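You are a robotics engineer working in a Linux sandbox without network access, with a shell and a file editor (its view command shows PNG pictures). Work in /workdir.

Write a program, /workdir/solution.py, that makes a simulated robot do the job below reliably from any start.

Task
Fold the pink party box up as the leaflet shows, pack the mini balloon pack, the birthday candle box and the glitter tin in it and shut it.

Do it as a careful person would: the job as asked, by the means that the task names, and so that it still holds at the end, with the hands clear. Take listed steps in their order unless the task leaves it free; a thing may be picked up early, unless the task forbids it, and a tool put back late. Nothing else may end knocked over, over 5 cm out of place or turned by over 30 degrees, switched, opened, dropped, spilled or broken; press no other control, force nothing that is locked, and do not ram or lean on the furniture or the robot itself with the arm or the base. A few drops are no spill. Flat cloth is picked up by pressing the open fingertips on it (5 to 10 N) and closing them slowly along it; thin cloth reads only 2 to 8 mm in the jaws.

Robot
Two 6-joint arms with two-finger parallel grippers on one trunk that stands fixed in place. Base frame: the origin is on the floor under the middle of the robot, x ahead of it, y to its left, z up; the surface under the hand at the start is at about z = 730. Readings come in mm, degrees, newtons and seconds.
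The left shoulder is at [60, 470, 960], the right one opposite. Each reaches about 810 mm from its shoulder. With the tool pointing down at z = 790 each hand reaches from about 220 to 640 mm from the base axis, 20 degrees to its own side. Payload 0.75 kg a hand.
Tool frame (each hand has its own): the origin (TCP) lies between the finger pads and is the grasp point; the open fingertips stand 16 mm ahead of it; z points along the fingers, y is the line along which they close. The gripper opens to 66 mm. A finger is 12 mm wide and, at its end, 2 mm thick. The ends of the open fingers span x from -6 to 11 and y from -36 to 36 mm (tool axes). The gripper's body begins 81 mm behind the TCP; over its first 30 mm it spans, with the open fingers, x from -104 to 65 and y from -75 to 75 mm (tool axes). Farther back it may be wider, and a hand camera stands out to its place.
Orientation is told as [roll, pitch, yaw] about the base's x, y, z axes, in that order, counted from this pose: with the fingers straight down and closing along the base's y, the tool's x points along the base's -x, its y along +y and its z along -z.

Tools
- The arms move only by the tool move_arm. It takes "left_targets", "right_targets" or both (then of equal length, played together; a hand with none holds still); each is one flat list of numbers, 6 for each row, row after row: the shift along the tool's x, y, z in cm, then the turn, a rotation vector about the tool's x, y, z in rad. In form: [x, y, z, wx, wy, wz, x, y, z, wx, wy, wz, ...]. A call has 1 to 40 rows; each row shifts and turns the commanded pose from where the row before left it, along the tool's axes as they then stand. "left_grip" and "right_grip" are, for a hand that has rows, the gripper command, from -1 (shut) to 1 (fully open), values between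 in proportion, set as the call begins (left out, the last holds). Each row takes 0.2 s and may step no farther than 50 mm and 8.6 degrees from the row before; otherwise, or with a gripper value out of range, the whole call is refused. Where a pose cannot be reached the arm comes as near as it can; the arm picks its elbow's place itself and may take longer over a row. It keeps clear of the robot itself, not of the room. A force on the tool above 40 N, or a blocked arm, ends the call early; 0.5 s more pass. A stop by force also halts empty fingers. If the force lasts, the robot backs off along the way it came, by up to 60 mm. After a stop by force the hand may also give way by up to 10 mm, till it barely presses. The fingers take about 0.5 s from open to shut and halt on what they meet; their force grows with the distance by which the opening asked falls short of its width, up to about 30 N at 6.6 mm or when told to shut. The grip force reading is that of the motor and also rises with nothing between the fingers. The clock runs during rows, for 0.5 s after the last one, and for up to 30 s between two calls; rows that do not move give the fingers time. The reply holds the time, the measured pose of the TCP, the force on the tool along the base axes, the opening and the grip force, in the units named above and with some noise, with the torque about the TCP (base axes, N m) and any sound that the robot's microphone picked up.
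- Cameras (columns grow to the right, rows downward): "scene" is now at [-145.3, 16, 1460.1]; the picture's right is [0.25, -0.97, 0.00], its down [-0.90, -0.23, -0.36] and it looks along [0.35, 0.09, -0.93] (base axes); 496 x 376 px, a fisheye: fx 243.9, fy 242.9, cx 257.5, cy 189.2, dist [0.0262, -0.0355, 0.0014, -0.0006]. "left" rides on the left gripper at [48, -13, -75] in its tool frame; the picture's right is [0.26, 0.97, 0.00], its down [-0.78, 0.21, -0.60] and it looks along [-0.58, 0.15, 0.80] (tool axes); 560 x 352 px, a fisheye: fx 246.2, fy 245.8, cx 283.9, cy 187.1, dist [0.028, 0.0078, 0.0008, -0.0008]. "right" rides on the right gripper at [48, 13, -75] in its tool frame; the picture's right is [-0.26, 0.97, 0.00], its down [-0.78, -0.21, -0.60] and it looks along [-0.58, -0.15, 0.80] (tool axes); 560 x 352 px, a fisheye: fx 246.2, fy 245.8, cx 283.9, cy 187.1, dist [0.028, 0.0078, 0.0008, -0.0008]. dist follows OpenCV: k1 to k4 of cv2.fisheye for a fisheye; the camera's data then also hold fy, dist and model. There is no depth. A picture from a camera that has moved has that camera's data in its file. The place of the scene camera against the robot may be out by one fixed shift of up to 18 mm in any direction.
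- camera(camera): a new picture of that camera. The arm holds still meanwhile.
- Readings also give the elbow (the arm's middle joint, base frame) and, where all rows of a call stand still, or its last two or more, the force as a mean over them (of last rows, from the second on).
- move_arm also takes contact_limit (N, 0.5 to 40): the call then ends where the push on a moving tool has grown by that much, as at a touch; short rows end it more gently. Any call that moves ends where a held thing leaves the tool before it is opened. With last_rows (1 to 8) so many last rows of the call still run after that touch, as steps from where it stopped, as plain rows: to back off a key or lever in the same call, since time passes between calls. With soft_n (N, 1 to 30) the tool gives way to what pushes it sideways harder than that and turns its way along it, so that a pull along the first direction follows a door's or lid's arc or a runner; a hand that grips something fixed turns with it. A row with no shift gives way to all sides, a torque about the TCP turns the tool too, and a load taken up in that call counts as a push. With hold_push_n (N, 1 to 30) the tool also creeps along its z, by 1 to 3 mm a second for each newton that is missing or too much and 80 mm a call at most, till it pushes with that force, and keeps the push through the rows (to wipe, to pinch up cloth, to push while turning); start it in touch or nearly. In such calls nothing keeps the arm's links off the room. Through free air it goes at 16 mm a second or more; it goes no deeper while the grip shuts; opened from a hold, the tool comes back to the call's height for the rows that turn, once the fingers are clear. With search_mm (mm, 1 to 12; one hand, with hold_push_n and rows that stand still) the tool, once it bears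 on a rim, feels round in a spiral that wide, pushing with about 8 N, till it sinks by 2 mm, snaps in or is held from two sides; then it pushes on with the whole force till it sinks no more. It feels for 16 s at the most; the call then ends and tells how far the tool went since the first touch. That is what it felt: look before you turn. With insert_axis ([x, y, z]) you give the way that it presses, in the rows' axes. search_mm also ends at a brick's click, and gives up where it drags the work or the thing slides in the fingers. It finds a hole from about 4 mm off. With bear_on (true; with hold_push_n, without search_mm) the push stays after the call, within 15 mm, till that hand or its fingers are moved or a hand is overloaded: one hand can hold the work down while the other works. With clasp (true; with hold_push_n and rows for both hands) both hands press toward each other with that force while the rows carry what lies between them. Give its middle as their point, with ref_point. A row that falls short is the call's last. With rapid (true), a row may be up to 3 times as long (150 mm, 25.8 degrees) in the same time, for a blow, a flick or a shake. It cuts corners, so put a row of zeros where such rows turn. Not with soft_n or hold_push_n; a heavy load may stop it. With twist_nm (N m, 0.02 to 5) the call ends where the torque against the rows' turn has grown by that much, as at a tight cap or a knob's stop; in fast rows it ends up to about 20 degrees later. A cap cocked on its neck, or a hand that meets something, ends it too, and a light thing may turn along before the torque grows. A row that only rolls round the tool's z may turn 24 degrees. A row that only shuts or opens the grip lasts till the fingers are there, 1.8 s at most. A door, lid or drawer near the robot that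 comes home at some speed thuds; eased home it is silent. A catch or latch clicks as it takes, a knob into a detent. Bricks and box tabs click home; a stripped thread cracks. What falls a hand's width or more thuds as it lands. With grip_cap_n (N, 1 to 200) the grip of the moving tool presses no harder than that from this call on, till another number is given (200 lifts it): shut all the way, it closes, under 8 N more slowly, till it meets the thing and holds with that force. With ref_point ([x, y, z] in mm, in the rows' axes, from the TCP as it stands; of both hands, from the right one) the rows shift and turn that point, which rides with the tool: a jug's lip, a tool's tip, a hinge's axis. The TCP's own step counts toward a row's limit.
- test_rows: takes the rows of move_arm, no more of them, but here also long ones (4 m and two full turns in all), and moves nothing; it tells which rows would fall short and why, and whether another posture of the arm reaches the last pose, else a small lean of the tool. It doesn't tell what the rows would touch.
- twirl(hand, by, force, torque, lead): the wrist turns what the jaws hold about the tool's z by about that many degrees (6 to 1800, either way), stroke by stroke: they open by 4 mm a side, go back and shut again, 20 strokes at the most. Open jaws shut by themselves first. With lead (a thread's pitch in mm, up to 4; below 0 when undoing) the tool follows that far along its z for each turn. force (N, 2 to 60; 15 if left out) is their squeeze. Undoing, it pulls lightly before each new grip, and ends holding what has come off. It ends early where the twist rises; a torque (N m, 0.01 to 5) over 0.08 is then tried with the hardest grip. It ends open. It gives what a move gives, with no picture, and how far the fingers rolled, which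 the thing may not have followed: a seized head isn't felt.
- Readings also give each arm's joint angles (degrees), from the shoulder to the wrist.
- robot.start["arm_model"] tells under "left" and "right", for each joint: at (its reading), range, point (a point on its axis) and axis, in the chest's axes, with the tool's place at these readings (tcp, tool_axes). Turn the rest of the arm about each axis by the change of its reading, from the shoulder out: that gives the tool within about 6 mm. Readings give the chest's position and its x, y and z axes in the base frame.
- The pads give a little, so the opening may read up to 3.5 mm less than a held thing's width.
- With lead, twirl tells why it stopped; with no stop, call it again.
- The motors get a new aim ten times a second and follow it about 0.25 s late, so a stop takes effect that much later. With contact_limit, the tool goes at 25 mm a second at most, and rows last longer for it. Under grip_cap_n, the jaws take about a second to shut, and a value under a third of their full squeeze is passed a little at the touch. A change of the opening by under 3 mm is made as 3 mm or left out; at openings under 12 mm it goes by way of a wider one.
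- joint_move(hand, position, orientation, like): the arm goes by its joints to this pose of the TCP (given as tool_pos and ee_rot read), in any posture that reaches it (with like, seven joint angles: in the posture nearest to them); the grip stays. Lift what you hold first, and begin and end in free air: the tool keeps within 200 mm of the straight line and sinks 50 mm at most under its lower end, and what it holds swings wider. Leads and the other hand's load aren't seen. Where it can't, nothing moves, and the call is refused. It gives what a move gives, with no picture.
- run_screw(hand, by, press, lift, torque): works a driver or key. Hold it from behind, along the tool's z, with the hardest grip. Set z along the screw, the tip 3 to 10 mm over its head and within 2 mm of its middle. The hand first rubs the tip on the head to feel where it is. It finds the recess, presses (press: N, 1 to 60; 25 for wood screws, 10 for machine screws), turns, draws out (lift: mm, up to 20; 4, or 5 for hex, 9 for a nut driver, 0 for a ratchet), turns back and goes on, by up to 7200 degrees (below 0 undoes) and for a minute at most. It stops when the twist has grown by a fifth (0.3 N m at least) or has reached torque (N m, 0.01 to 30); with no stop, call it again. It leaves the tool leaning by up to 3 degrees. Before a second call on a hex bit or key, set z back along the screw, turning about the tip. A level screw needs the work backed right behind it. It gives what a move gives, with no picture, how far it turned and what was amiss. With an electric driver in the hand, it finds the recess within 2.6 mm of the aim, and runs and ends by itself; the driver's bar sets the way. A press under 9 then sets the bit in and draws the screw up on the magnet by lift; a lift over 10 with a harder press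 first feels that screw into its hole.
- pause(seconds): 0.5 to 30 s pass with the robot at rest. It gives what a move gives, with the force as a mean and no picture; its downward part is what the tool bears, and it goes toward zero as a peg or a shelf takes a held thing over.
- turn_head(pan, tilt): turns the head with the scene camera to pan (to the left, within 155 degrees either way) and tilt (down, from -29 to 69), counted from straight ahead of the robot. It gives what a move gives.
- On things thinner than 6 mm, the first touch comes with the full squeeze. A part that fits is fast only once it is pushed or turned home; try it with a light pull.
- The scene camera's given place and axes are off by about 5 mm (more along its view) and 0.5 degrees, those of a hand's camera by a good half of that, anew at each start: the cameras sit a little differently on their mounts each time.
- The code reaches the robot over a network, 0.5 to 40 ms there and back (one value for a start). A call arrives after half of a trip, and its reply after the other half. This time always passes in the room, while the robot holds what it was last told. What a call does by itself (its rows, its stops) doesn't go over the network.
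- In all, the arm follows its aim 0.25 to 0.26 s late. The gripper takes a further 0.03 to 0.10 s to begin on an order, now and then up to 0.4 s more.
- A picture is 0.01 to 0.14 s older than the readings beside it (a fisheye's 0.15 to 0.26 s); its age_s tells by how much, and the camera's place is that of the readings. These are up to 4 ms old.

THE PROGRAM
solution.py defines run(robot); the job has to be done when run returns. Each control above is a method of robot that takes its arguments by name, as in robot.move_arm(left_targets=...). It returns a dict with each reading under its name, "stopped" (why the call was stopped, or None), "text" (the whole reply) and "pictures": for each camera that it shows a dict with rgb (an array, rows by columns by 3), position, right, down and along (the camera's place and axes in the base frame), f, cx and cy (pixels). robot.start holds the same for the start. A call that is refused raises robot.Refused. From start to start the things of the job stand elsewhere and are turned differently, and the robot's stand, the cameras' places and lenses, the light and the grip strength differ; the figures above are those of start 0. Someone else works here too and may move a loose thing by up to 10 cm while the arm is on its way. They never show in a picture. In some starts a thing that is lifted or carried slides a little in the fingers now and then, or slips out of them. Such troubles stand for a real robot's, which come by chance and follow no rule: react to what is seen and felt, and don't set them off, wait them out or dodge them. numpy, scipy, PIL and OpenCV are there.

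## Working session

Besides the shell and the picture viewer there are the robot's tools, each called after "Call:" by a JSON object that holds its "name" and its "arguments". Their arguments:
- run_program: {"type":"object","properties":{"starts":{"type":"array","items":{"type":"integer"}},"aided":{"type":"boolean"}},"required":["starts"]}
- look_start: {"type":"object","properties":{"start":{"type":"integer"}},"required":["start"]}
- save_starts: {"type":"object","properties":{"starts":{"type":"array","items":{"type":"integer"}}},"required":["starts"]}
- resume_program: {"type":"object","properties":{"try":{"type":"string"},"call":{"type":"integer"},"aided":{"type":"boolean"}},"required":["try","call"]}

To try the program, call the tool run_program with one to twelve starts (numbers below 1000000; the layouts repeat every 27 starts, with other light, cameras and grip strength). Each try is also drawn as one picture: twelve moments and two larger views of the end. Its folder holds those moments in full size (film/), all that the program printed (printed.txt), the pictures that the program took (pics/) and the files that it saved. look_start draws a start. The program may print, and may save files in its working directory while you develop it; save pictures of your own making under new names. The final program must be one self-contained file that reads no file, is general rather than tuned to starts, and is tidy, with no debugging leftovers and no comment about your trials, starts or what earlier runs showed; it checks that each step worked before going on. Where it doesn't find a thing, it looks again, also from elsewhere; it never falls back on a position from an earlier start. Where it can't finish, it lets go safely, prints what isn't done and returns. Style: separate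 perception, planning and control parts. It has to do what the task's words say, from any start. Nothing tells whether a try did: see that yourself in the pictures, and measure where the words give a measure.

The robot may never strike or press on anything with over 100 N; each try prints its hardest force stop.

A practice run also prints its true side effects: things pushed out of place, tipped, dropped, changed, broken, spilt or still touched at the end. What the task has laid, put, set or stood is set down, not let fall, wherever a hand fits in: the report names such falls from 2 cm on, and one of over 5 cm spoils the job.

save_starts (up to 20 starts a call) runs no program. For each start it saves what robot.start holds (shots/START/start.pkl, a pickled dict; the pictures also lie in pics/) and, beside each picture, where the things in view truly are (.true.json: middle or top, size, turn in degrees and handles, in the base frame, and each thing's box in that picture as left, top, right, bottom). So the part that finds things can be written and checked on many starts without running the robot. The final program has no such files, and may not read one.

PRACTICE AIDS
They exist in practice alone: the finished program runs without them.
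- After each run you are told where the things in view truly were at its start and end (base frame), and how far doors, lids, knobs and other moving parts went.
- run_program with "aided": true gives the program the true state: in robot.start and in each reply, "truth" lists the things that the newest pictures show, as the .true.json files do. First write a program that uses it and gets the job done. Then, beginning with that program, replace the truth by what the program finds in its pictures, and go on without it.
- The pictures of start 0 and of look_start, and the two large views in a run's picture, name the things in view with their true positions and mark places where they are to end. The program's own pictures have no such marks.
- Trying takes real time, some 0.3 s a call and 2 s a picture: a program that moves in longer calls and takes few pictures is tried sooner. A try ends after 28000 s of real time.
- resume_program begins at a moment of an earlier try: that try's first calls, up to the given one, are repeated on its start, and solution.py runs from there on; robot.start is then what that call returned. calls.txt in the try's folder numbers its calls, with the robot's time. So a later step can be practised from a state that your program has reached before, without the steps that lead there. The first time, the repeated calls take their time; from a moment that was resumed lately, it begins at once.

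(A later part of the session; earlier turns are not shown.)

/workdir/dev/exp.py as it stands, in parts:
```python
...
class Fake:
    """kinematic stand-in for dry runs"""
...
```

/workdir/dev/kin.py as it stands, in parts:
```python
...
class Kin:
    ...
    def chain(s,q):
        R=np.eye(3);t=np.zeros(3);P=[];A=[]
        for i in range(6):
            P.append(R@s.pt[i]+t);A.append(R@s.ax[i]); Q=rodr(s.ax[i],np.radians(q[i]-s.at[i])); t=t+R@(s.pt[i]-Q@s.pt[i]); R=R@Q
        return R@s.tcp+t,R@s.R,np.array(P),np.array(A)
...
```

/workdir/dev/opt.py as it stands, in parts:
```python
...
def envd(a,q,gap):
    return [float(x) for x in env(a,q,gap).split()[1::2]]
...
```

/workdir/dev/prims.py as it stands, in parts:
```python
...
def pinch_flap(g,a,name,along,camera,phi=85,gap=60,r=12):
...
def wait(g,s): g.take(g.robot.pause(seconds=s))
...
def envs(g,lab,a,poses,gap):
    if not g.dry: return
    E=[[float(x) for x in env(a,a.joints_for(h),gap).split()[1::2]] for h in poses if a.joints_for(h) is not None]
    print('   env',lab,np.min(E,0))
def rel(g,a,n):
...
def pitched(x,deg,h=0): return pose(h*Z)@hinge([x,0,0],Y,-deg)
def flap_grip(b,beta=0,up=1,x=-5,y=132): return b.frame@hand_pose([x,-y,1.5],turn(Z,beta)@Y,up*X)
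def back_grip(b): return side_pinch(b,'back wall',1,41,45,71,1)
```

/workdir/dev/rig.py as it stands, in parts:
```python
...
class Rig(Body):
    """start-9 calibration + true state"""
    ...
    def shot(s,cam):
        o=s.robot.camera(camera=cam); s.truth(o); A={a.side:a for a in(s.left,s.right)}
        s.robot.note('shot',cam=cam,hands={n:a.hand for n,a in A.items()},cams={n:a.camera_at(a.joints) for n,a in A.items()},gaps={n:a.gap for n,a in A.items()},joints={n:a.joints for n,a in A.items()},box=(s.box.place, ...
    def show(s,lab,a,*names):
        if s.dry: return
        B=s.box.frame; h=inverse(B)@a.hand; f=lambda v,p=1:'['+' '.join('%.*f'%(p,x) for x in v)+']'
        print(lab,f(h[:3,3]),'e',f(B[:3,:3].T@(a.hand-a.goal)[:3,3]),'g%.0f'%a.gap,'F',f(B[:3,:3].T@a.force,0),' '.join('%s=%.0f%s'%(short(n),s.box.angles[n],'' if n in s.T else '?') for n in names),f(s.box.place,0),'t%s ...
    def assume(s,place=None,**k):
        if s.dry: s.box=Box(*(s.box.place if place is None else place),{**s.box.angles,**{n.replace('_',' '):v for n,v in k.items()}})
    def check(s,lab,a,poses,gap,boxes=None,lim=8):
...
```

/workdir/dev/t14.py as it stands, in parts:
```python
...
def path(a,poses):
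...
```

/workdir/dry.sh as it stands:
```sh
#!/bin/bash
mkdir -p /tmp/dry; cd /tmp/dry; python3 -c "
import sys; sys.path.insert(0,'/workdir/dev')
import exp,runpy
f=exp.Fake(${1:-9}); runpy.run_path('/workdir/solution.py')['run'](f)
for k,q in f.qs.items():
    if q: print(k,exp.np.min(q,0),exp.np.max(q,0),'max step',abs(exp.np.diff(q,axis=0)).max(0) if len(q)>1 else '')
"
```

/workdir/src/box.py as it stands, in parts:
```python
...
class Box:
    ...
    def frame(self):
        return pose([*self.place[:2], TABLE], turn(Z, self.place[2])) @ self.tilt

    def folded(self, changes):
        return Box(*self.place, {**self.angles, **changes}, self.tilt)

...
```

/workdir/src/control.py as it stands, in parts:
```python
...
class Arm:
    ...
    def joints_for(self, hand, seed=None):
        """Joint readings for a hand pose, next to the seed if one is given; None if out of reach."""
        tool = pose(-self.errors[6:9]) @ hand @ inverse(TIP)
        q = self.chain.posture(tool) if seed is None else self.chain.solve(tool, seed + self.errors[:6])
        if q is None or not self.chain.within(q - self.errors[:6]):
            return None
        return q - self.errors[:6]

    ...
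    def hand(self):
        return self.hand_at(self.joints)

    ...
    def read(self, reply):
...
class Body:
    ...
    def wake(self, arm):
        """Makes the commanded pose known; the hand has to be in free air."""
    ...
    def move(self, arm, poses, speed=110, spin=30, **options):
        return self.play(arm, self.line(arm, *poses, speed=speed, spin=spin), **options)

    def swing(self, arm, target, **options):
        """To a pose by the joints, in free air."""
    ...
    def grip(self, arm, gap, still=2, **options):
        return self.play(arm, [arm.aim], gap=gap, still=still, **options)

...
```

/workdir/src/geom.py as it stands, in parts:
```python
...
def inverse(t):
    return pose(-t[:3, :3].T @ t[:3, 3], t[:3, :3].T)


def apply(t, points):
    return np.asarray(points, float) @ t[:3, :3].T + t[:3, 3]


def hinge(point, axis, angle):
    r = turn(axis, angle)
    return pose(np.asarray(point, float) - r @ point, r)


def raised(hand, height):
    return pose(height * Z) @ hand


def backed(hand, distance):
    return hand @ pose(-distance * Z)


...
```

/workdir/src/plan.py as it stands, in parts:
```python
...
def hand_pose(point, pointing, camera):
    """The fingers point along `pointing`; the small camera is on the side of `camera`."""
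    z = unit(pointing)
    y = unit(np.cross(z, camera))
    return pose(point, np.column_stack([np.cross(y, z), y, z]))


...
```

```bash
cd /workdir; cat dev/exp.py dev/base.py dev/clear.py dev/opt.py dev/t14.py; ls runs | tail -8; ls runs/035_start9 runs/035_start9/film
```

```text
"""development helpers: calibrated rig for start 9"""
import sys; sys.path[:0]=['/workdir/dev','/workdir/src']
from base import Logged, readlog
from control import *
np.set_printoptions(suppress=True,linewidth=200,precision=1)
CAL={'left':[.38,.06,.22,-.58,1.5,3.23,7.33,.96,1.16,-2.33,1.37,3.64,.24,-.03,-.03],'right':[-.3,-.38,.25,.75,-.84,2.5,-4.68,-1.68,.61,-.48,1.21,-1.64,-.3,0,0]}
class Rig:
    def __init__(s,robot):
        s.robot=robot=Logged(robot); s.arms={}
        for side in('left','right'):
            a=s.arms[side]=Arm(robot.start,side); a.errors=np.array(CAL[side],float)
        s.L,s.R=s.arms['left'],s.arms['right']; s.T={}; s.take(robot.start)
    def sync(s,a):
        p=a.reading[:3,3]+[0,0,3]; r=to_rpy(a.reading[:3,:3]); o=s.robot.joint_move(hand=a.side,position=p.tolist(),orientation=r.tolist()); s.take(o); a.resync(); a.command=pose(p,from_rpy(r))
    def take(s,o):
        if 'left_tool_pos' in o:
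            for a in s.arms.values(): a.read(o)
        if 'truth' in o:
            t=o['truth']; t=t['things'] if isinstance(t,dict) else t
            s.T={x['name'].replace('pink party ','').replace('box ',''):x for x in t}
    def move(s,paths,grip={},speed=100,spin=35,still=0,**k):
        """paths: arm -> list of poses"""
        Q={}
        n=max(len(p) for p in paths.values()); cur={a:a.goal for a in paths}; q={a:a.aim for a in paths}
        for a in paths: Q[a]=[]
        for i in range(n):
            m=1
            for a,p in paths.items():
                d,an=gap_between(cur[a],p[min(i,len(p)-1)]); m=max(m,int(np.ceil(max(d/speed,an/spin)/ROW_TIME)))
            for a,p in paths.items():
                t=p[min(i,len(p)-1)]
                for j in range(1,m+1):
                    q[a]=a.joints_for(blend(cur[a],t,j/m),q[a])
                    if q[a] is None: raise Trouble('reach %s %d %s'%(a.side,i,t))
                    Q[a].append(q[a])
                cur[a]=t
        for a in Q: Q[a]+=[Q[a][-1]]*still
        N=len(next(iter(Q.values())))
        for i in range(0,N,40):
            args=dict(k)
            for a in Q:
                args[a.side+'_targets']=[float(x) for qq in Q[a][i:i+40] for x in a.drive(qq)]
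                if a in grip: args[a.side+'_grip']=float(np.clip(grip[a]/33-1,-1,1))
            o=s.robot.move_arm(**args); s.take(o)
            if o['stopped']:
                print('STOP',o['stopped'][:150])
                for a in Q: a.resync()
                return o
        return o
    def go(s,a,*poses,grip=None,**k): return s.move({a:list(poses)},{} if grip is None else {a:grip},**k)
    def shot(s,cam):
        o=s.robot.camera(camera=cam); s.take(o)
        s.robot.note('shot',cam=cam,hands={n:a.hand for n,a in s.arms.items()},cams={n:a.camera_at(a.joints) for n,a in s.arms.items()},gaps={n:a.gap for n,a in s.arms.items()})
        return o['pictures'][cam]
def down(p,yaw=0,tilt=0,toward=0):
    """hand pose: fingers down, turned by yaw, then leaned so that the fingers point toward that heading"""
    return pose(p,turn(turn(Z,toward+90)@X,-tilt)@turn(Z,yaw)@FINGERS_DOWN)
def jump(g,a,hand,like=None):
    t=pose(-a.errors[6:9])@hand@inverse(TIP); q=a.chain.solve(t,(a.aim if like is None else np.array(like,float)))-a.errors[:6]; c=a.chain.forward(q-SAG*a.chain.load(q))
    o=g.robot.joint_move(hand=a.side,position=c[:3,3].tolist(),orientation=to_rpy(c[:3,:3]).tolist(),like=np.insert(q,2,0).tolist()); g.take(o); a.resync(); a.command=c; a.aim=q
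    return q
class Fake:
    """kinematic stand-in for dry runs"""
    Refused=Exception
    def __init__(s,n=9):
        import pickle,json
        s.start=pickle.load(open('/workdir/shots/%d/start.pkl'%n,'rb')); s.o=dict(s.start,text=''); s.C={k:Chain(s.start,k) for k in('left','right')}
        T={t['name']:t for c in('scene','left','right') for t in json.load(open('/workdir/shots/%d/pics/000_%s.true.json'%(n,c)))['things']}; s.start['truth']=s.o['truth']=list(T.values())
        s.q={k:c.home.copy() for k,c in s.C.items()}; s.cmd={k:c.forward(c.home) for k,c in s.C.items()}; s.qs={k:[] for k in s.C}
    def upd(s,k):
        q=s.C[k].solve(s.cmd[k],s.q[k]); s.q[k]=s.q[k] if q is None else q; q=s.q[k]+SAG*s.C[k].load(s.q[k]); t=s.C[k].forward(q); s.qs[k].append(q)
        s.o[k+'_tool_pos']=t[:3,3].tolist(); s.o[k+'_ee_rot']=to_rpy(t[:3,:3]).tolist(); s.o[k+'_joint angles']=np.insert(q,2,0).tolist()
    def move_arm(s,**a):
        for k in s.C:
            for r in np.reshape(a.get(k+'_targets',[]),(-1,6)):
                assert np.linalg.norm(r[:3])<=5*(3 if a.get('rapid') else 1) and np.degrees(np.linalg.norm(r[3:]))<=8.6*(3 if a.get('rapid') else 1),r
                s.cmd[k]=s.cmd[k]@pose(r[:3]*10,from_rotvec(np.degrees(r[3:]))); s.upd(k)
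            if k+'_grip' in a: s.o[k+'_finger_gap']=(a[k+'_grip']+1)*33
        return dict(s.o)
    def joint_move(s,hand,position,orientation,like=None):
        s.cmd[hand]=pose(position,from_rpy(orientation))
        if like: s.q[hand]=np.array(like)[JOINTS]
        s.upd(hand); return dict(s.o)
    def camera(s,camera): return dict(s.o)
    def pause(s,seconds): return dict(s.o)
    def turn_head(s,**k): return dict(s.o)
def shots(run):
    out=[]
    for n,tag,name,k,o in readlog(run):
        if name=='camera': pic=o['pictures'][k['camera']]; last=o; num=n
        if name=='note:shot':
            c=dict(pic)
            if k['cam'] in k['cams']:
                t=k['cams'][k['cam']]; c['position']=t[:3,3]; c['right'],c['down'],c['along']=t[:3,:3].T
            c.update(k,truth=last.get('truth'),num=num,tag=tag); out.append(c)
    return out
def boxframe(g):
    t=g.T['box']; return pose(t['centre'][:2]+[730],turn(Z,t['yaw']+90))
def show(g,B,a,lab,*names):
    h=inverse(B)@a.hand; t=g.T.get('box',{})
    print(lab,'tip',h[:3,3],'gap',a.gap,'F',B[:3,:3].T@a.force,'|',' '.join('%s=%s'%(n,g.T[n]['now'] if n in g.T else '?') for n in names),'|',t.get('centre'),t.get('yaw'),t.get('tilt'))
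import numpy as np, pickle
from scipy.spatial.transform import Rotation as Ro
R0=np.diag([-1.,1,-1])
def rot(rpy): return Ro.from_euler('xyz',rpy,degrees=True).as_matrix()@R0
def rpy(R): return Ro.from_matrix(R@R0).as_euler('xyz',degrees=True)
def Rx(a): return Ro.from_euler('x',a,degrees=True).as_matrix()
def Ry(a): return Ro.from_euler('y',a,degrees=True).as_matrix()
def Rz(a): return Ro.from_euler('z',a,degrees=True).as_matrix()
class Logged:
    """Wraps the robot, keeps every call and reply in log.pkl"""
    def __init__(s,robot):
        s._r=robot; s.start=robot.start; s.Refused=robot.Refused; s.f=open('log.pkl','wb'); s.tag=''; s.n=0
        s._put('start',{},robot.start)
    def _put(s,name,k,o):
        o=dict(o)
        pickle.dump((s.n,s.tag,name,k,o),s.f); s.f.flush(); s.n+=1
    def note(s,name,**k):
        pickle.dump((s.n-1,s.tag,'note:'+name,k,{}),s.f); s.f.flush()
    def __getattr__(s,name):
        def call(**k):
            o=getattr(s._r,name)(**k); s._put(name,k,o); return o
        return call
def readlog(path):
    out=[]
    with open(path+'/log.pkl','rb') as f:
        while True:
            try: out.append(pickle.load(f))
            except EOFError: return out
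class Arm:
    def __init__(s,robot,side):
        s.r=robot;s.side=side
        s.p=np.array(robot.start[side+'_tool_pos'],float); s.R=rot(robot.start[side+'_ee_rot'])
    def go(s,p,R=None,step=30,still=0,**k):
        p=np.array(p,float); R=s.R if R is None else R
        rv=Ro.from_matrix(s.R.T@R).as_rotvec()
        n=int(max(1,np.ceil(np.linalg.norm(p-s.p)/step),np.ceil(np.linalg.norm(rv)/0.14)))
        rows=[];Rc=s.R.copy()
        for i in range(n):
            rows+=list(Rc.T@(p-s.p)/n/10)+list(rv/n)
            Rc=Rc@Ro.from_rotvec(rv/n).as_matrix()
        rows+=[0]*6*still
        if 'grip' in k: k[s.side+'_grip']=k.pop('grip')
        o=s.r.move_arm(**{s.side+'_targets':[float(x) for x in rows]},**k)
        s.p=p;s.R=R
        s.r.note('cmd',side=s.side,p=p,R=R)
        return o
"""clearance model (development only)"""
import sys; sys.path[:0]=['/workdir/dev','/workdir/src']
from box import *
from scipy.spatial import cKDTree
def loft(secs,d):
    """secs: (z,x0,x1,y0,y1) -> surface points"""
    P=[]
    for a,b in zip(secs,secs[1:]):
        for f in np.linspace(0,1,int(abs(a[0]-b[0])/d)+2):
            z,x0,x1,y0,y1=np.array(a)*(1-f)+np.array(b)*f
            xs=np.linspace(x0,x1,int((x1-x0)/d)+2); ys=np.linspace(y0,y1,int((y1-y0)/d)+2)
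            cap=(f==0 and a is secs[0]) or (f==1 and b is secs[-1])
            P+=[(x,y,z) for x in xs for y in ys if cap or x in(x0,x1) or y in(y0,y1)]
    return np.array(P)
FING=loft([(0,-3.5,6,0,2),(-20,-11,11,1.7,10),(-40,-18.5,17,3.5,17),(-60,-26,22,5,24),(-72,-32,25,6,28),(-88,-30,24,6,28)],3)
BODY={'rail':loft([(-88,-24,15,-76,76),(-116,-24,15,-76,76)],6),'cam':loft([(-95,15,63,-25,25),(-118,15,63,-25,25)],6),
      'motor':loft([(-110,-40,25,-20,20),(-160,-40,25,-25,25),(-245,-32,32,-32,32)],8),'d405':loft([(-113,-105,-75,-24,24),(-145,-120,-40,-24,24),(-163,-100,-40,-24,24)],7)}
def parts(gap):
    return {'f+':FING+[0,gap/2,0],'f-':(FING+[0,gap/2,0])*[1,-1,1],**BODY}
def sd2(poly,p):
    a=poly; b=np.roll(poly,-1,0); e=b-a; w=p[:,None]-a; t=np.clip((w*e).sum(2)/(e*e).sum(1),0,1); d=np.linalg.norm(w-t[...,None]*e,axis=2).min(1)
    c=((a[:,1]>p[:,None,1])!=(b[:,1]>p[:,None,1]))&(p[:,None,0]<e[:,0]*(p[:,None,1]-a[:,1])/(e[:,1]+1e-9)+a[:,0])
    return np.where(c.sum(1)%2,-d,d)
def clearance(box,hand,gap,lim=8,skip=()):
    out={}; F=box.frames() if box else {}
    for pn,P in parts(gap).items():
        W=apply(hand,P)
        out[pn,'table']=W[:,2].min()-TABLE
        out[pn,'platform']=np.hypot(np.maximum(W[:,0]-177,0),np.maximum(W[:,2]-837,0)).min()-8
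        for n,f in F.items():
            q=apply(inverse(f),W); dz=abs(q[:,2]-1.5)-1.5; o=PANELS[n].outline; m=(dz<lim)&(q[:,:2]>o.min(0)-lim).all(1)&(q[:,:2]<o.max(0)+lim).all(1)
            if not m.any(): continue
            d=sd2(o,q[m,:2]); dz=dz[m]
            out[pn,n]=np.where(d<0,np.where(dz<-1,d,dz),np.hypot(d,np.maximum(dz,0))).min()
    return {k:v for k,v in out.items() if v<lim and k[1] not in skip}
def cloud(arm,q,gap):
    h=arm.hand_at(q); _,p,_=arm.chain.links(q); P=[apply(h,x[::2]) for x in parts(gap).values()]
    S=np.array([[1,0,0],[-1,0,0],[0,1,0],[0,-1,0],[0,0,1],[0,0,-1]])*32
    for a,b in((p[4],p[2]),):
        for f in np.linspace(0,1,12): P.append(a+f*(b-a)+S)
    return np.vstack(P)
def between(a,qa,ga,b,qb,gb): return cKDTree(cloud(a,qa,ga)).query(cloud(b,qb,gb))[0].min()
def fmt(c): return ' '.join('%s/%s:%.0f'%(a,''.join(w[0] for w in b.split()) if ' ' in b else b,v) for (a,b),v in sorted(c.items(),key=lambda kv:kv[1]))
from prims import *
def envd(a,q,gap):
    return [float(x) for x in env(a,q,gap).split()[1::2]]
def holder_pose(b,x,y,tilt,az,up,z=3):
    d=-(np.sin(np.radians(tilt))*(turn(Z,az)@X)+np.cos(np.radians(tilt))*Z)
    return b.frame@hand_pose([x,y,z],d,up*Z)
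def score(a,H,gap,boxes,others=(),skip=('floor','table'),lim=20):
    q=a.joints_for(H)
    if q is None: return None
    c={}
    for b in boxes:
        for k,v in clear.clearance(b,H,gap,lim).items():
            if k[0][0]=='f' and k[1] in skip: continue
            c[k]=min(v,c.get(k,99))
    d=min([clear.between(a,q,gap,o,qo,go) for o,qo,go in others]+[200])
    return min(list(c.values())+[lim]),c,d,q,envd(a,q,gap)
import sys; sys.path.insert(0,'/workdir/dev')
from opt import *
import itertools
g=Rig(Fake(9)); L,R=g.left,g.right
def path(a,poses):
    q=a.joints_for(poses[0])
    if q is None: return None
    Q=[q]
    for p in poses[1:]:
        q=a.joints_for(p,q)
        if q is None: return None
        Q.append(q)
    return np.array(Q)
for arm,m in((L,1),(R,-1)):
  res=[]
  for cx,cy,yaw,beta,up in itertools.product((340,380,420),(205,240),(-30,-15,0,15,25),(35,42),(1,-1)):
    P=[side_pinch(Box(cx,cy,yaw,{'back wall':p}),'back wall',m,beta,42,70,up) for p in np.arange(45,141,4)]
    Q=path(arm,P)
    if Q is None: continue
    res.append((abs(Q[:,4]).min().round(),cx,cy,yaw,beta,up,Q.min(0).round(),Q.max(0).round()))
  res.sort(key=lambda r:-r[0]); print(arm.side,len(res))
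  for r in res[:10]: print(*r)
033_start9
034_start9
035_start9
036_start9
037_start9
038_start9
039_start9
040_start9
runs/035_start9:
calls.txt
film
film.png
log.pkl
pics
printed.txt
solution.py

runs/035_start9/film:
00_0s.png
01_0s.png
02_5s.png
03_15s.png
04_20s.png
05_26s.png
06_38s.png
07_44s.png
08_49s.png
09_62s.png
10_68s.png
11_68s.png
```

View /workdir/start0/pics/000_scene.png

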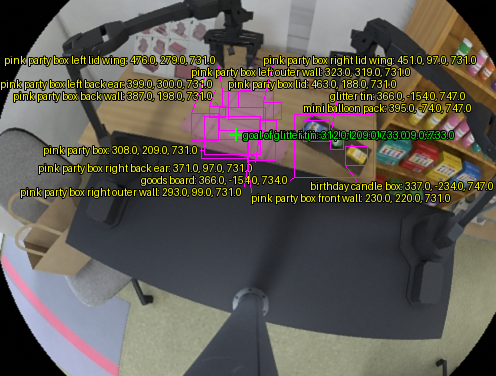

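```bash
cd /workdir; cat > solution.py <<'E'
import sys,time; sys.path.insert(0,'/workdir/dev')
from prims import *
def run(robot):
    g=Rig(robot); L,R=g.left,g.right; g.shot('scene'); n='front wall'; g.assume((356,207,24),**{n:60})
    at=pinch_flap(g,L,n,30,Y,r=20)
    g.move(L,[at(t) for t in np.linspace(85,140,8)[1:]],spin=25); wait(g,8)
    g.move(L,[at(t) for t in np.linspace(140,85,8)[1:]],spin=25); g.show('front',L,n)
    A={n:85}; grip=inverse(g.box.frame)@at(85); p0=g.box.place
    def ham(f,p=(340,150,0)): return Box(*(p0+(np.array(p)-p0)*np.clip(f*1.4-.4,0,1)),A,pitched(255,-30*min(1,f*1.5)))
    g.move(L,[ham(f).frame@grip for f in np.linspace(0,1,9)[1:]],speed=70,spin=20); g.shot('scene'); rel(g,L,n)
    b=g.box=ham(1); H=flap_grip(b,up=-1)
    g.check('flap',R,[backed(H,k) for k in(110,60,0)],50); envs(g,'flap',R,[backed(H,k) for k in(110,60,0)],50)
    g.swing(R,backed(H,110),gap=50); g.move(R,[H]); g.shot('scene'); rel(g,R,'right outer wall')
    g.grip(R,0,still=4); g.shot('scene'); rel(g,R,'right outer wall'); rg=inverse(b.frame)@H
    E=L.goal; g.move(L,[E,E,backed(E,60)],gap=40); g.shot('scene'); rel(g,R,'right outer wall')
    b2=Box(330,90,25,A,pitched(-5,45,140)); G=back_grip(b2)
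    g.swing(L,raised(backed(G,130),30),gap=50)
    g.move(R,[b2.frame@rg],spin=25); g.shot('scene'); rel(g,R,'right outer wall')
    g.box=b2; g.check('back',L,[backed(G,k) for k in(130,60,0)],50); envs(g,'back',L,[backed(G,k) for k in(130,60,0)],50)
    g.move(L,[backed(G,90)]); g.shot('left'); g.shot('scene'); rel(g,L,'back wall')
    g.move(L,[G]); g.shot('left'); g.shot('scene'); rel(g,L,'back wall')
    g.grip(L,0,still=4); g.shot('scene'); rel(g,L,'back wall')
E
./dry.sh 9
```

```text
pf  | arms 242 | q [ 52.  23. 122.  -8.  32. -10.] [ 52.  23. 122.  -8.  32. -10.]
flap  | arms 129 | q [ 28.  43. 100. 115.  71. -43.] [ 41.  49. 115. 126.  81. -38.]
   env flap [364. 131.  25.]
back cam/llw:3 | arms 225 | q [ -3.   2. 119.  62.  62. 102.] [ 17.  10. 123.  76.  82. 108.]
   env back [130. 152. 260.]
left [ -3.5  -1.3  71.4  -8.4  31.8 -66.1] [ 52.   47.  124.   76.4  99.7 113.1] max step [3.1 3.9 4.6 7.3 4.  9.1]
right [ 27.3  13.8  73.2   0.   70.9 -94.4] [ 51.3  55.  115.9 125.8  94.3  51. ] max step [3.1 2.  3.  5.4 2.  4.7]
```

Call:
{"name": "resume_program", "arguments": {"try": "runs/035_start9", "call": 29, "aided": true}}

```text
start 9: the program ran to its end; ended at 99 s after 29 calls; force stops 0; side effects: partybox back is still touched; partybox left back ear is still touched; partybox right side is still touched; partybox right roll is still touched; picture: runs/041_start9/film.png
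truly, at the start (base frame, mm): pink party box middle [358.0, 220.0, 731.0], turned -92.0 degrees; mini balloon pack middle [347.0, -141.0, 747.0], turned 90.0 degrees; pink party box inside top [362.0, 220.0, 733.0], turned -92.0 degrees; birthday candle box middle [517.0, -151.0, 747.0], turned 83.0 degrees; glitter tin middle [432.0, -146.0, 747.0], turned 86.0 degrees; pink party box back wall middle [437.0, 218.0, 731.0], turned to -0.0 degrees (shut 90.0, open 0.0); pink party box right back ear middle [433.0, 116.0, 731.0], turned to 0.0 degrees (shut 90.0, open 0.0); pink party box front wall middle [280.0, 222.0, 731.0], turned to 0.0 degrees (shut 90.0, open 0.0); pink party box right outer wall middle [355.0, 109.0, 731.0], turned to -0.0 degrees (shut 90.0, open 0.0); pink party box left back ear middle [439.0, 320.0, 731.0], turned to 0.0 degrees (shut 90.0, open 0.0); pink party box left outer wall middle [362.0, 331.0, 731.0], turned to -0.0 degrees (shut 90.0, open 0.0); pink party box lid middle [515.0, 215.0, 731.0], turned to -0.0 degrees (shut 90.0, open 0.0); pink party box right wall top middle [354.0, 78.0, 731.0], turned to -0.0 degrees (shut 90.0, open 0.0); pink party box right front ear middle [278.0, 120.0, 731.0], turned to -0.0 degrees (shut 90.0, open 0.0); pink party box left wall top middle [362.0, 362.0, 731.0], turned to -0.0 degrees (shut 90.0, open 0.0); pink party box right lid wing middle [513.0, 124.0, 731.0], turned to 0.0 degrees (shut 90.0, open 0.0)
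truly, at the end (base frame, mm): pink party box middle [330.0, 89.0, 874.0], turned -65.0 degrees; mini balloon pack middle [347.0, -141.0, 747.0], turned 90.0 degrees; pink party box inside top [332.0, 90.0, 878.0], turned -65.0 degrees; glitter tin middle [432.0, -146.0, 747.0], turned 86.0 degrees; pink party box right wall top middle [390.0, -39.0, 873.0], turned to -0.2 degrees (shut 90.0, open 0.0); pink party box right inner wall middle [402.0, -66.0, 873.0], turned to -0.0 degrees (shut 90.0, open 0.0); pink party box left back ear middle [337.0, 205.0, 930.0], turned to 0.9 degrees (shut 90.0, open 0.0); pink party box right outer wall middle [377.0, -11.0, 873.0], turned to 0.0 degrees (shut 90.0, open 0.0); pink party box left lid wing middle [392.0, 218.0, 987.0], turned to 0.3 degrees (shut 90.0, open 0.0); pink party box right front ear middle [321.0, -28.0, 852.0], turned to -1.2 degrees (shut 90.0, open 0.0); pink party box back wall middle [381.0, 112.0, 930.0], turned to 0.1 degrees (shut 90.0, open 0.0); pink party box right back ear middle [423.0, 19.0, 928.0], turned to 0.4 degrees (shut 90.0, open 0.0); pink party box lid middle [431.0, 135.0, 985.0], turned to 0.5 degrees (shut 90.0, open 0.0); pink party box left outer wall middle [283.0, 190.0, 875.0], turned to -0.0 degrees (shut 90.0, open 0.0); pink party box left wall top middle [270.0, 218.0, 876.0], turned to -0.0 degrees (shut 90.0, open 0.0); pink party box left inner wall middle [258.0, 245.0, 876.0], turned to -0.0 degrees (shut 90.0, open 0.0)
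truly, parts that move: pink party box back wall turns from 90 (shut) to 0 (open) degrees: -0 at the start, -0 to 1.7 on the way, 0.1 at the end; pink party box right back ear turns from 90 (shut) to 0 (open) degrees: 0 at the start, 0 to 0.4 on the way, 0.4 at the end; pink party box front wall turns from 90 (shut) to 0 (open) degrees: 0 at the start, 0 to 138.1 on the way, 80.7 at the end; pink party box right outer wall turns from 90 (shut) to 0 (open) degrees: -0 at the start, -5.2 to 1.1 on the way, 0 at the end; pink party box left back ear turns from 90 (shut) to 0 (open) degrees: 0 at the start, 0 to 0.9 on the way, 0.9 at the end; pink party box left outer wall turns from 90 (shut) to 0 (open) degrees: -0 at the start, -0 to 0.5 on the way, -0 at the end; pink party box lid turns from 90 (shut) to 0 (open) degrees: -0 at the start, -0 to 0.7 on the way, 0.5 at the end; pink party box right wall top turns from 90 (shut) to 0 (open) degrees: -0 at the start, -0.3 to -0 on the way, -0.2 at the end
by [-54.5 30.8 21.0] e [1.3 0.8 -0.4] g60 F [0 -2 3] fw=60 [356 207 24] t0
pinch [-54.4 30.9 22.6] e [2.8 0.2 0.2] g2 F [0 -1 1] fw=83 [357 207 24] t0
front [-54.0 30.5 22.9] e [-0.9 -0.8 0.5] g2 F [2 -7 -0] fw=85 [354 205 24] t0
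tip in front wall [ 21. -30.  -0.] abs 115 pivot [331.0, 152.0, 885.0] g1.8 F [-9.  8. -1.] {'fw': 83, 'lbe': 0, 'lid': 0} t 32
tip in right outer wall [ 50. -10.   2.] abs 0 pivot [375.0, 68.0, 857.0] g50.1 F [-7. -5.  5.] {'row': 0, 'fw': 83, 'lbe': 0, 'lid': 0} t 32
tip in right outer wall [49. -8.  0.] abs 0 pivot [376.0, 68.0, 858.0] g2.1 F [-6. -6.  4.] {'row': 1, 'fw': 84, 'lbe': 0, 'lid': 0} t 31
tip in right outer wall [49. -8. -1.] abs 2 pivot [376.0, 68.0, 858.0] g2.1 F [-5. -5.  3.] {'row': -1, 'fw': 82, 'lbe': 0, 'lid': 0} t 30
tip in right outer wall [48. -7.  3.] abs -1 pivot [365.0, 14.0, 873.0] g2.1 F [-5. -2. -1.] {'row': -5, 'fw': 81, 'lbe': 0, 'lid': 0} t 45
 g49.8 F [1. 1. 4.] {'bw': 0, 'fw': 81, 'lbe': 0, 'lid': 1} t 45
tip in back wall [42. 72. 18.] abs 46 pivot [369.0, 107.0, 904.0] g49.8 F [-4.  2.  2.] {'bw': 0, 'fw': 81, 'lbe': 0, 'lid': 1} t 45
tip in back wall [42. 73.  1.] abs 44 pivot [363.0, 104.0, 911.0] g2.1 F [-1.  1.  2.] {'bw': 0, 'fw': 81, 'lbe': 1, 'lid': 0} t 45
```

View /workdir/runs/041_start9/film.png

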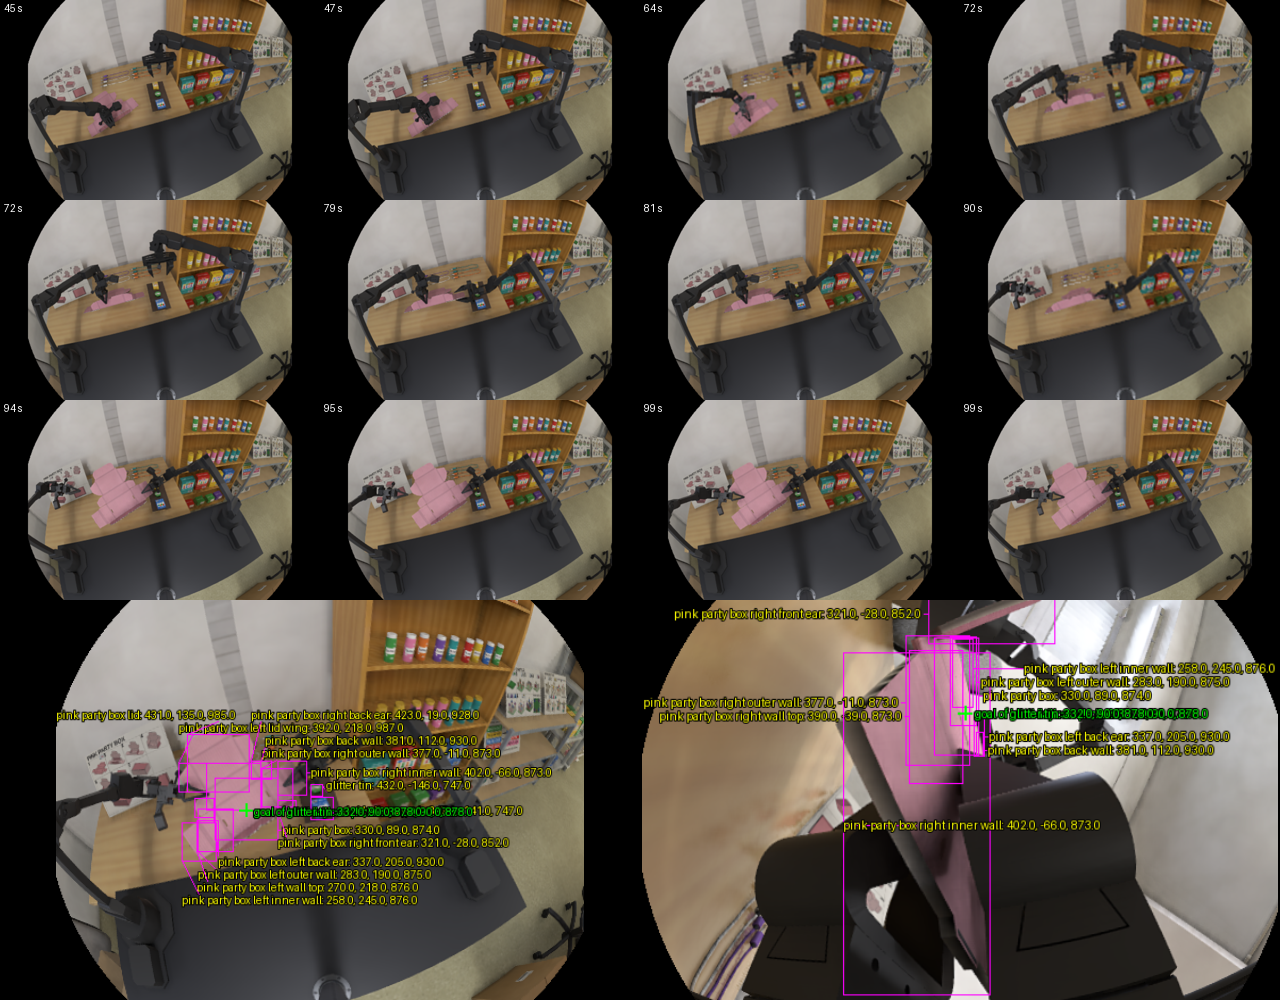

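```bash
cd /workdir; tail -3 runs/041_start9/calls.txt
cat > solution.py <<'E'
import sys,time; sys.path.insert(0,'/workdir/dev')
from prims import *
def run(robot):
    g=Rig(robot); L,R=g.left,g.right; A={'front wall':81}
    b2=g.box=Box(330,90,25,A,pitched(-5,45,140)); G=back_grip(b2); H=flap_grip(b2,up=-1)
    if g.dry: g.swing(L,G,gap=0); g.swing(R,H,gap=0)
    else: g.wake(L); g.wake(R)
    g.grip(R,20); H=backed(R.goal,25); g.move(R,[H]); g.grip(R,0,still=3); rel(g,R,'right inner wall')
    c=apply(H,[0,0,15]); ax=b2.frame[:3,:3]@PANELS['right inner wall'].axis
    P=[hinge(c,ax,t)@H for t in np.linspace(0,115,13)]
    bs=[b2.folded({'right wall top':t/2,'right inner wall':t/2}) for t in np.linspace(0,115,13)]
    g.check('pre',R,P,2,bs); envs(g,'pre',R,P,2)
    g.move(R,P[1:],spin=35,speed=150); g.shot('scene'); rel(g,R,'right inner wall'); g.show('pre',R,'right outer wall','right wall top','right inner wall','back wall')
    g.move(R,P[-2:5:-1],spin=35); E=R.goal; g.move(R,[E,E,backed(E,70)],gap=40); g.shot('scene'); g.show('off',R,'right outer wall','right wall top','right inner wall','back wall')
    g.swing(R,hand_pose([330,-150,1000],-Z,-X),gap=66)
    n='back wall'; A.update({'right wall top':25,'right inner wall':25})
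    def at(ph,place,h=2): return raised(back_grip(Box(*place,{n:ph})),h)
    p1=np.array([350,180,12.]); p2=np.array([362,205,6.])
    g.move(L,[at(36,p1-[18,0,0],62)],speed=90); g.shot('scene'); rel(g,L,n)
    g.move(L,[at(38,p1-[5,0,0],30),at(44,p1,3)],speed=50); g.shot('scene'); rel(g,L,n)
    def place(ph): return p1+(p2-p1)*np.clip((ph-44)/60,0,1)
    for seg in((44,90),(90,120),(120,136)):
        ph=np.linspace(*seg,6)[1:]; P=[at(p,place(p)) for p in ph]
        g.check('fold',L,P,2,[Box(*place(p),{**A,n:p}) for p in ph]); envs(g,'fold',L,P,2)
        g.move(L,P,spin=25); g.shot('scene'); rel(g,L,n)
    wait(g,8); g.move(L,[at(p,p2) for p in np.linspace(136,86,8)[1:]],spin=25); E=L.goal
    g.move(L,[E,E,backed(E,70)],gap=40); g.shot('scene'); g.show('off',L,n,'front wall','left back ear','left lid wing','lid','right back ear')
E
./dry.sh 9
```

```text
56 96.6 s camera
57 98.5 s move_arm
58 98.5 s camera
pre f-/riw:-27 f+/riw:-1 | arms 141 | q [  28.   18.   83.  -69.    5. -104.] [ 72.  54. 116. 119.  89.  88.]
   env pre [383.  94.  53.]Traceback (most recent call last):
  File "<string>", line 4, in <module>
    f=exp.Fake(9); runpy.run_path('/workdir/solution.py')['run'](f)
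                   ~~~~~~~~~~~~~~~~~~~~~~~~~~~~~~~~~~~~~~~~~~~~~^^^
  File "/workdir/solution.py", line 13, in run
    g.move(R,P[1:],spin=35,speed=150); g.shot('scene'); rel(g,R,'right inner wall'); g.show('pre',R,'right outer wall','right wall top','right inner wall','back wall')
    ~~~~~~^^^^^^^^^^^^^^^^^^^^^^^^^^^
  File "/workdir/src/control.py", line 152, in move
    return self.play(arm, self.line(arm, *poses, speed=speed, spin=spin), **options)
                          ~~~~~~~~~^^^^^^^^^^^^^^^^^^^^^^^^^^^^^^^^^^^^^
  File "/workdir/src/control.py", line 143, in line
    raise Trouble(f"the {arm.side} arm does not reach {np.round(target[:3, 3])}")
geom.Trouble: the right arm does not reach [377. -49. 881.]
```

```bash
cd /workdir; cat > dev/t19.py <<'E'
import sys; sys.path.insert(0,'/workdir/dev')
from opt import *
import itertools
g=Rig(Fake(9)); L,R=g.left,g.right
def path(a,poses,q=None):
    q=a.joints_for(poses[0],q)
    if q is None: return None
    Q=[q]
    for p in poses[1:]:
        q=a.joints_for(p,q)
        if q is None: return None
        Q.append(q)
    return np.array(Q)
def margin(a,Q): return min((Q-a.chain.limits[:,0]).min(),(a.chain.limits[:,1]-Q).min())
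if __name__=='__main__':
  res=[]
  for cx,cy,yaw,pitch,h in itertools.product((320,350,380),(40,70,100),(0,12,25),(15,25,35,45),(110,140,180)):
    b=Box(cx,cy,yaw,{'front wall':81},pitched(-5,pitch,h)); H=flap_grip(b,up=-1,y=157); c=apply(H,[0,0,15]); ax=b.frame[:3,:3]@PANELS['right inner wall'].axis
    P=[hinge(c,ax,t)@H for t in np.linspace(0,110,23)]; Q=path(R,P)
    if Q is None: continue
    G=back_grip(b); QL=path(L,[backed(G,k) for k in(100,50,0)])
    if QL is None: continue
    e=np.min([envd(L,q,50) for q in QL[::2]]+[envd(R,q,2) for q in Q[::11]],0)
    res.append((min(abs(Q[:,4]).min(),abs(QL[:,4]).min(),2*margin(R,Q),2*margin(L,QL),e.min()).round(),cx,cy,yaw,pitch,h,e,Q.min(0).round(),Q.max(0).round(),QL[-1].round()))
  res.sort(key=lambda r:-r[0]); print(len(res))
  for r in res[:14]: print(*r)
E
python3 dev/t19.py
```

```text
210
50.0 320 40 25 15 180 [ 63. 149.  80.] [ 23.  16.  74. -26.  50. -65.] [ 61.  45. 101.  87.  93.  42.] [ 18.  26. 113.  87.  79. 116.]
48.0 320 70 25 15 180 [ 63. 149.  80.] [ 26.  20.  64. -26.  50. -63.] [63. 46. 97. 90. 90. 42.] [ 14.  25. 115.  84.  81. 115.]
44.0 320 100 25 15 180 [ 63. 149.  80.] [ 29.  23.  52. -25.  50. -61.] [64. 48. 93. 92. 89. 41.] [  9.  24. 117.  80.  84. 113.]
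39.0 320 40 25 15 140 [ 51. 133.  40.] [ 23.  19.  78. -27.  44. -69.] [ 61.  50. 103.  87.  92.  45.] [ 18.  32. 113.  88.  78. 110.]
39.0 350 70 25 25 180 [ 62. 178.  82.] [ 25.  19.  71. -33.  39. -69.] [62. 50. 98. 89. 91. 48.] [ 14.  22. 110.  79.  77. 116.]
38.0 350 40 25 25 180 [ 65. 178.  82.] [ 21.  15.  80. -34.  38. -71.] [ 61.  48. 102.  86.  94.  49.] [ 18.  23. 108.  82.  74. 117.]
37.0 320 100 25 25 180 [ 92. 158.  82.] [ 29.  19.  66. -33.  37. -71.] [ 67.  48. 100.  92.  88.  51.] [ 11.  17. 119.  78.  78. 112.]
36.0 320 40 25 25 180 [ 94. 158.  82.] [ 23.  11.  84. -34.  36. -75.] [ 64.  45. 109.  87.  93.  53.] [ 20.  19. 115.  84.  72. 115.]
36.0 320 70 25 15 140 [ 51. 133.  40.] [ 26.  23.  68. -26.  44. -67.] [63. 52. 99. 90. 90. 44.] [ 14.  32. 115.  85.  81. 109.]
36.0 320 70 25 25 180 [ 92. 158.  82.] [ 26.  15.  76. -34.  36. -73.] [ 66.  46. 104.  90.  90.  52.] [ 15.  18. 117.  81.  75. 113.]
36.0 350 100 25 25 180 [ 62. 178.  82.] [ 28.  22.  61. -33.  40. -66.] [64. 52. 93. 91. 89. 47.] [ 10.  21. 112.  77.  80. 115.]
35.0 380 40 25 25 180 [ 35. 199.  82.] [ 20.  19.  75. -33.  41. -66.] [58. 53. 96. 86. 95. 45.] [ 17.  27. 101.  80.  75. 121.]
33.0 320 100 25 15 140 [ 51. 133.  40.] [ 29.  26.  57. -26.  45. -65.] [64. 54. 94. 92. 88. 43.] [  9.  31. 117.  81.  83. 107.]
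33.0 350 40 25 15 180 [ 33. 176.  80.] [ 21.  20.  68. -26.  53. -61.] [58. 48. 94. 86. 94. 38.] [ 17.  30. 106.  85.  80. 119.]
```

```bash
cd /workdir; sed -n '30,60p' runs/041_start9/calls.txt | tr '\n' ';'; python3 - <<'E'
import re
s=open('solution.py').read()
s=s.replace('''    b2=g.box=Box(330,90,25,A,pitched(-5,45,140)); G=back_grip(b2); H=flap_grip(b2,up=-1)
    if g.dry: g.swing(L,G,gap=0); g.swing(R,H,gap=0)
    else: g.wake(L); g.wake(R)
''','''    b2=Box(330,60,22,A,pitched(-5,22,190)); G=back_grip(b2); H=flap_grip(b2,up=-1)
    if g.dry: g.swing(R,flap_grip(Box(340,150,0,A,pitched(255,-30)),up=-1),gap=0)
    else: g.wake(L); g.wake(R)
    g.swing(L,raised(backed(G,130),30),gap=56)
    g.move(R,[hinge(H[:3,3],b2.frame[:3,0],4)@H],spin=25); g.shot('scene'); rel(g,R,'right outer wall'); g.box=b2
    g.check('back',L,[backed(G,k) for k in(130,60,0)],56); envs(g,'back',L,[backed(G,k) for k in(130,60,0)],56)
    g.move(L,[backed(G,90),G]); g.shot('scene'); rel(g,L,'back wall')
    g.grip(L,0,still=3); g.shot('scene'); rel(g,L,'back wall'); g.box=b2
''').replace("H=backed(R.goal,25)","H=backed(H,25)").replace("rel(g,R,'right inner wall')\n","rel(g,R,'right inner wall'); g.box=b2\n")
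open('solution.py','w').write(s)
E
./dry.sh 9
```

```text
30 47.4 s camera;31 48.1 s joint_move;32 49.4 s move_arm;33 50.7 s move_arm;34 52.0 s move_arm;35 55.3 s move_arm;36 63.8 s pause;37 67.2 s move_arm;38 71.9 s move_arm;39 71.9 s camera;40 72.6 s joint_move;41 77.6 s move_arm;42 79.3 s move_arm;43 79.3 s camera;44 81.2 s move_arm;45 81.2 s camera;46 83.0 s move_arm;47 83.0 s camera;48 90.1 s move_arm;49 93.8 s move_arm;50 93.9 s camera;51 95.0 s move_arm;52 95.0 s camera;53 95.0 s camera;54 96.5 s move_arm;55 96.6 s camera;56 96.6 s camera;57 98.5 s move_arm;58 98.5 s camera;back cam/llw:3 | arms 226 | q [ -2.  22. 103.  68.  79. 118.] [ 16.  23. 109.  80.  95. 121.]
   env back [ 50. 182. 246.]
pre f-/riw:-27 f+/riw:-1 | arms 141 | q [ 24.  14.  68. -34.  41. -72.] [ 65.  43. 105.  91.  89.  51.]
   env pre [379. 172.  91.]
fold f-/bw:-8 f-/lid:-1 f-/llw:-1 f-/lbe:-1 f+/bw:-1 f+/lid:-0 f+/llw:0 f+/lbe:0 cam/llw:4 | arms 428 | q [  3.  29. 107.  63.  46.  27.] [  5.  43. 128.  83.  68.  73.]
   env fold [  0. 135. 259.]
fold f+/bw:-8 f+/lid:-1 f+/lbe:-1 f+/llw:-1 f-/bw:-0 f-/lid:0 f-/llw:0 f-/lbe:0 cam/llw:4 | arms 429 | q [  6.  27. 131.  90.  44. -35.] [  9.  30. 144. 125.  50.  16.]
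   env fold [ 59.  91. 269.]
fold f+/bw:-8 f+/lbe:-2 f+/lid:-1 f+/llw:-1 f-/bw:1 f-/lid:1 f-/lbe:1 f-/llw:1 cam/llw:4 rail/lfe:7 rail/table:8 | arms 433 | q [  9.  31. 145. 130.  53. -62.] [ 12.  38. 149. 143.  67. -41.]
   env fold [110.  42. 267.]
left [ -5.4  13.5  87.1   0.1  43.8 -62.8] [ 38.2  48.  149.4 142.9  96.5 126. ] max step [2.5 3.5 2.7 5.9 4.8 8. ]
right [ 24.2   4.2  67.9 -34.   39.8 -72.5] [ 65.4  49.3 105.4 125.8  94.3  51.5] max step [2.5 4.8 5.3 9.4 5.7 9.5]
```

```bash
cd /workdir; sed -i 's/p1=np.array(\[350,180,12.\])/p1=np.array([335,170,18.])/' solution.py; ./dry.sh 9 | grep -v '^pre\|^back' | cut -c1-60,100-220
```

```text
   env back [ 50. 182. 246.]
   env pre [379. 172.  91.]
fold f-/bw:-8 f-/lid:-1 f-/llw:-1 f-/lbe:-1 f+/bw:-1 f+/lid:26 | q [  3.  28. 115.  70.  46.  26.] [  6.  40. 130.  86.  63.  69.]
   env fold [ 30. 128. 257.]
fold f+/bw:-8 f+/lid:-1 f+/lbe:-1 f+/llw:-1 f-/bw:-0 f-/lid:8 | q [  6.  27. 132.  92.  44. -35.] [  9.  30. 144. 125.  50.  15.]
   env fold [ 63.  91. 268.]
fold f+/bw:-8 f+/lbe:-2 f+/lid:-1 f+/llw:-1 f-/bw:1 f-/lid:1 rail/table:8 | arms 433 | q [  9.  31. 145. 130.  53. -62.] [ 12.  38. 149. 143.  67. -41.]
   env fold [110.  42. 267.]
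left [ -5.4  13.5  87.1   0.1  43.7 -62.8] [ 38.2  44.1 149.2.5 5.9 4.8 8. ]
right [ 24.2   4.2  67.9 -34.   39.8 -72.5] [ 65.4  49.3 105 5.3 9.4 5.7 9.5]
```

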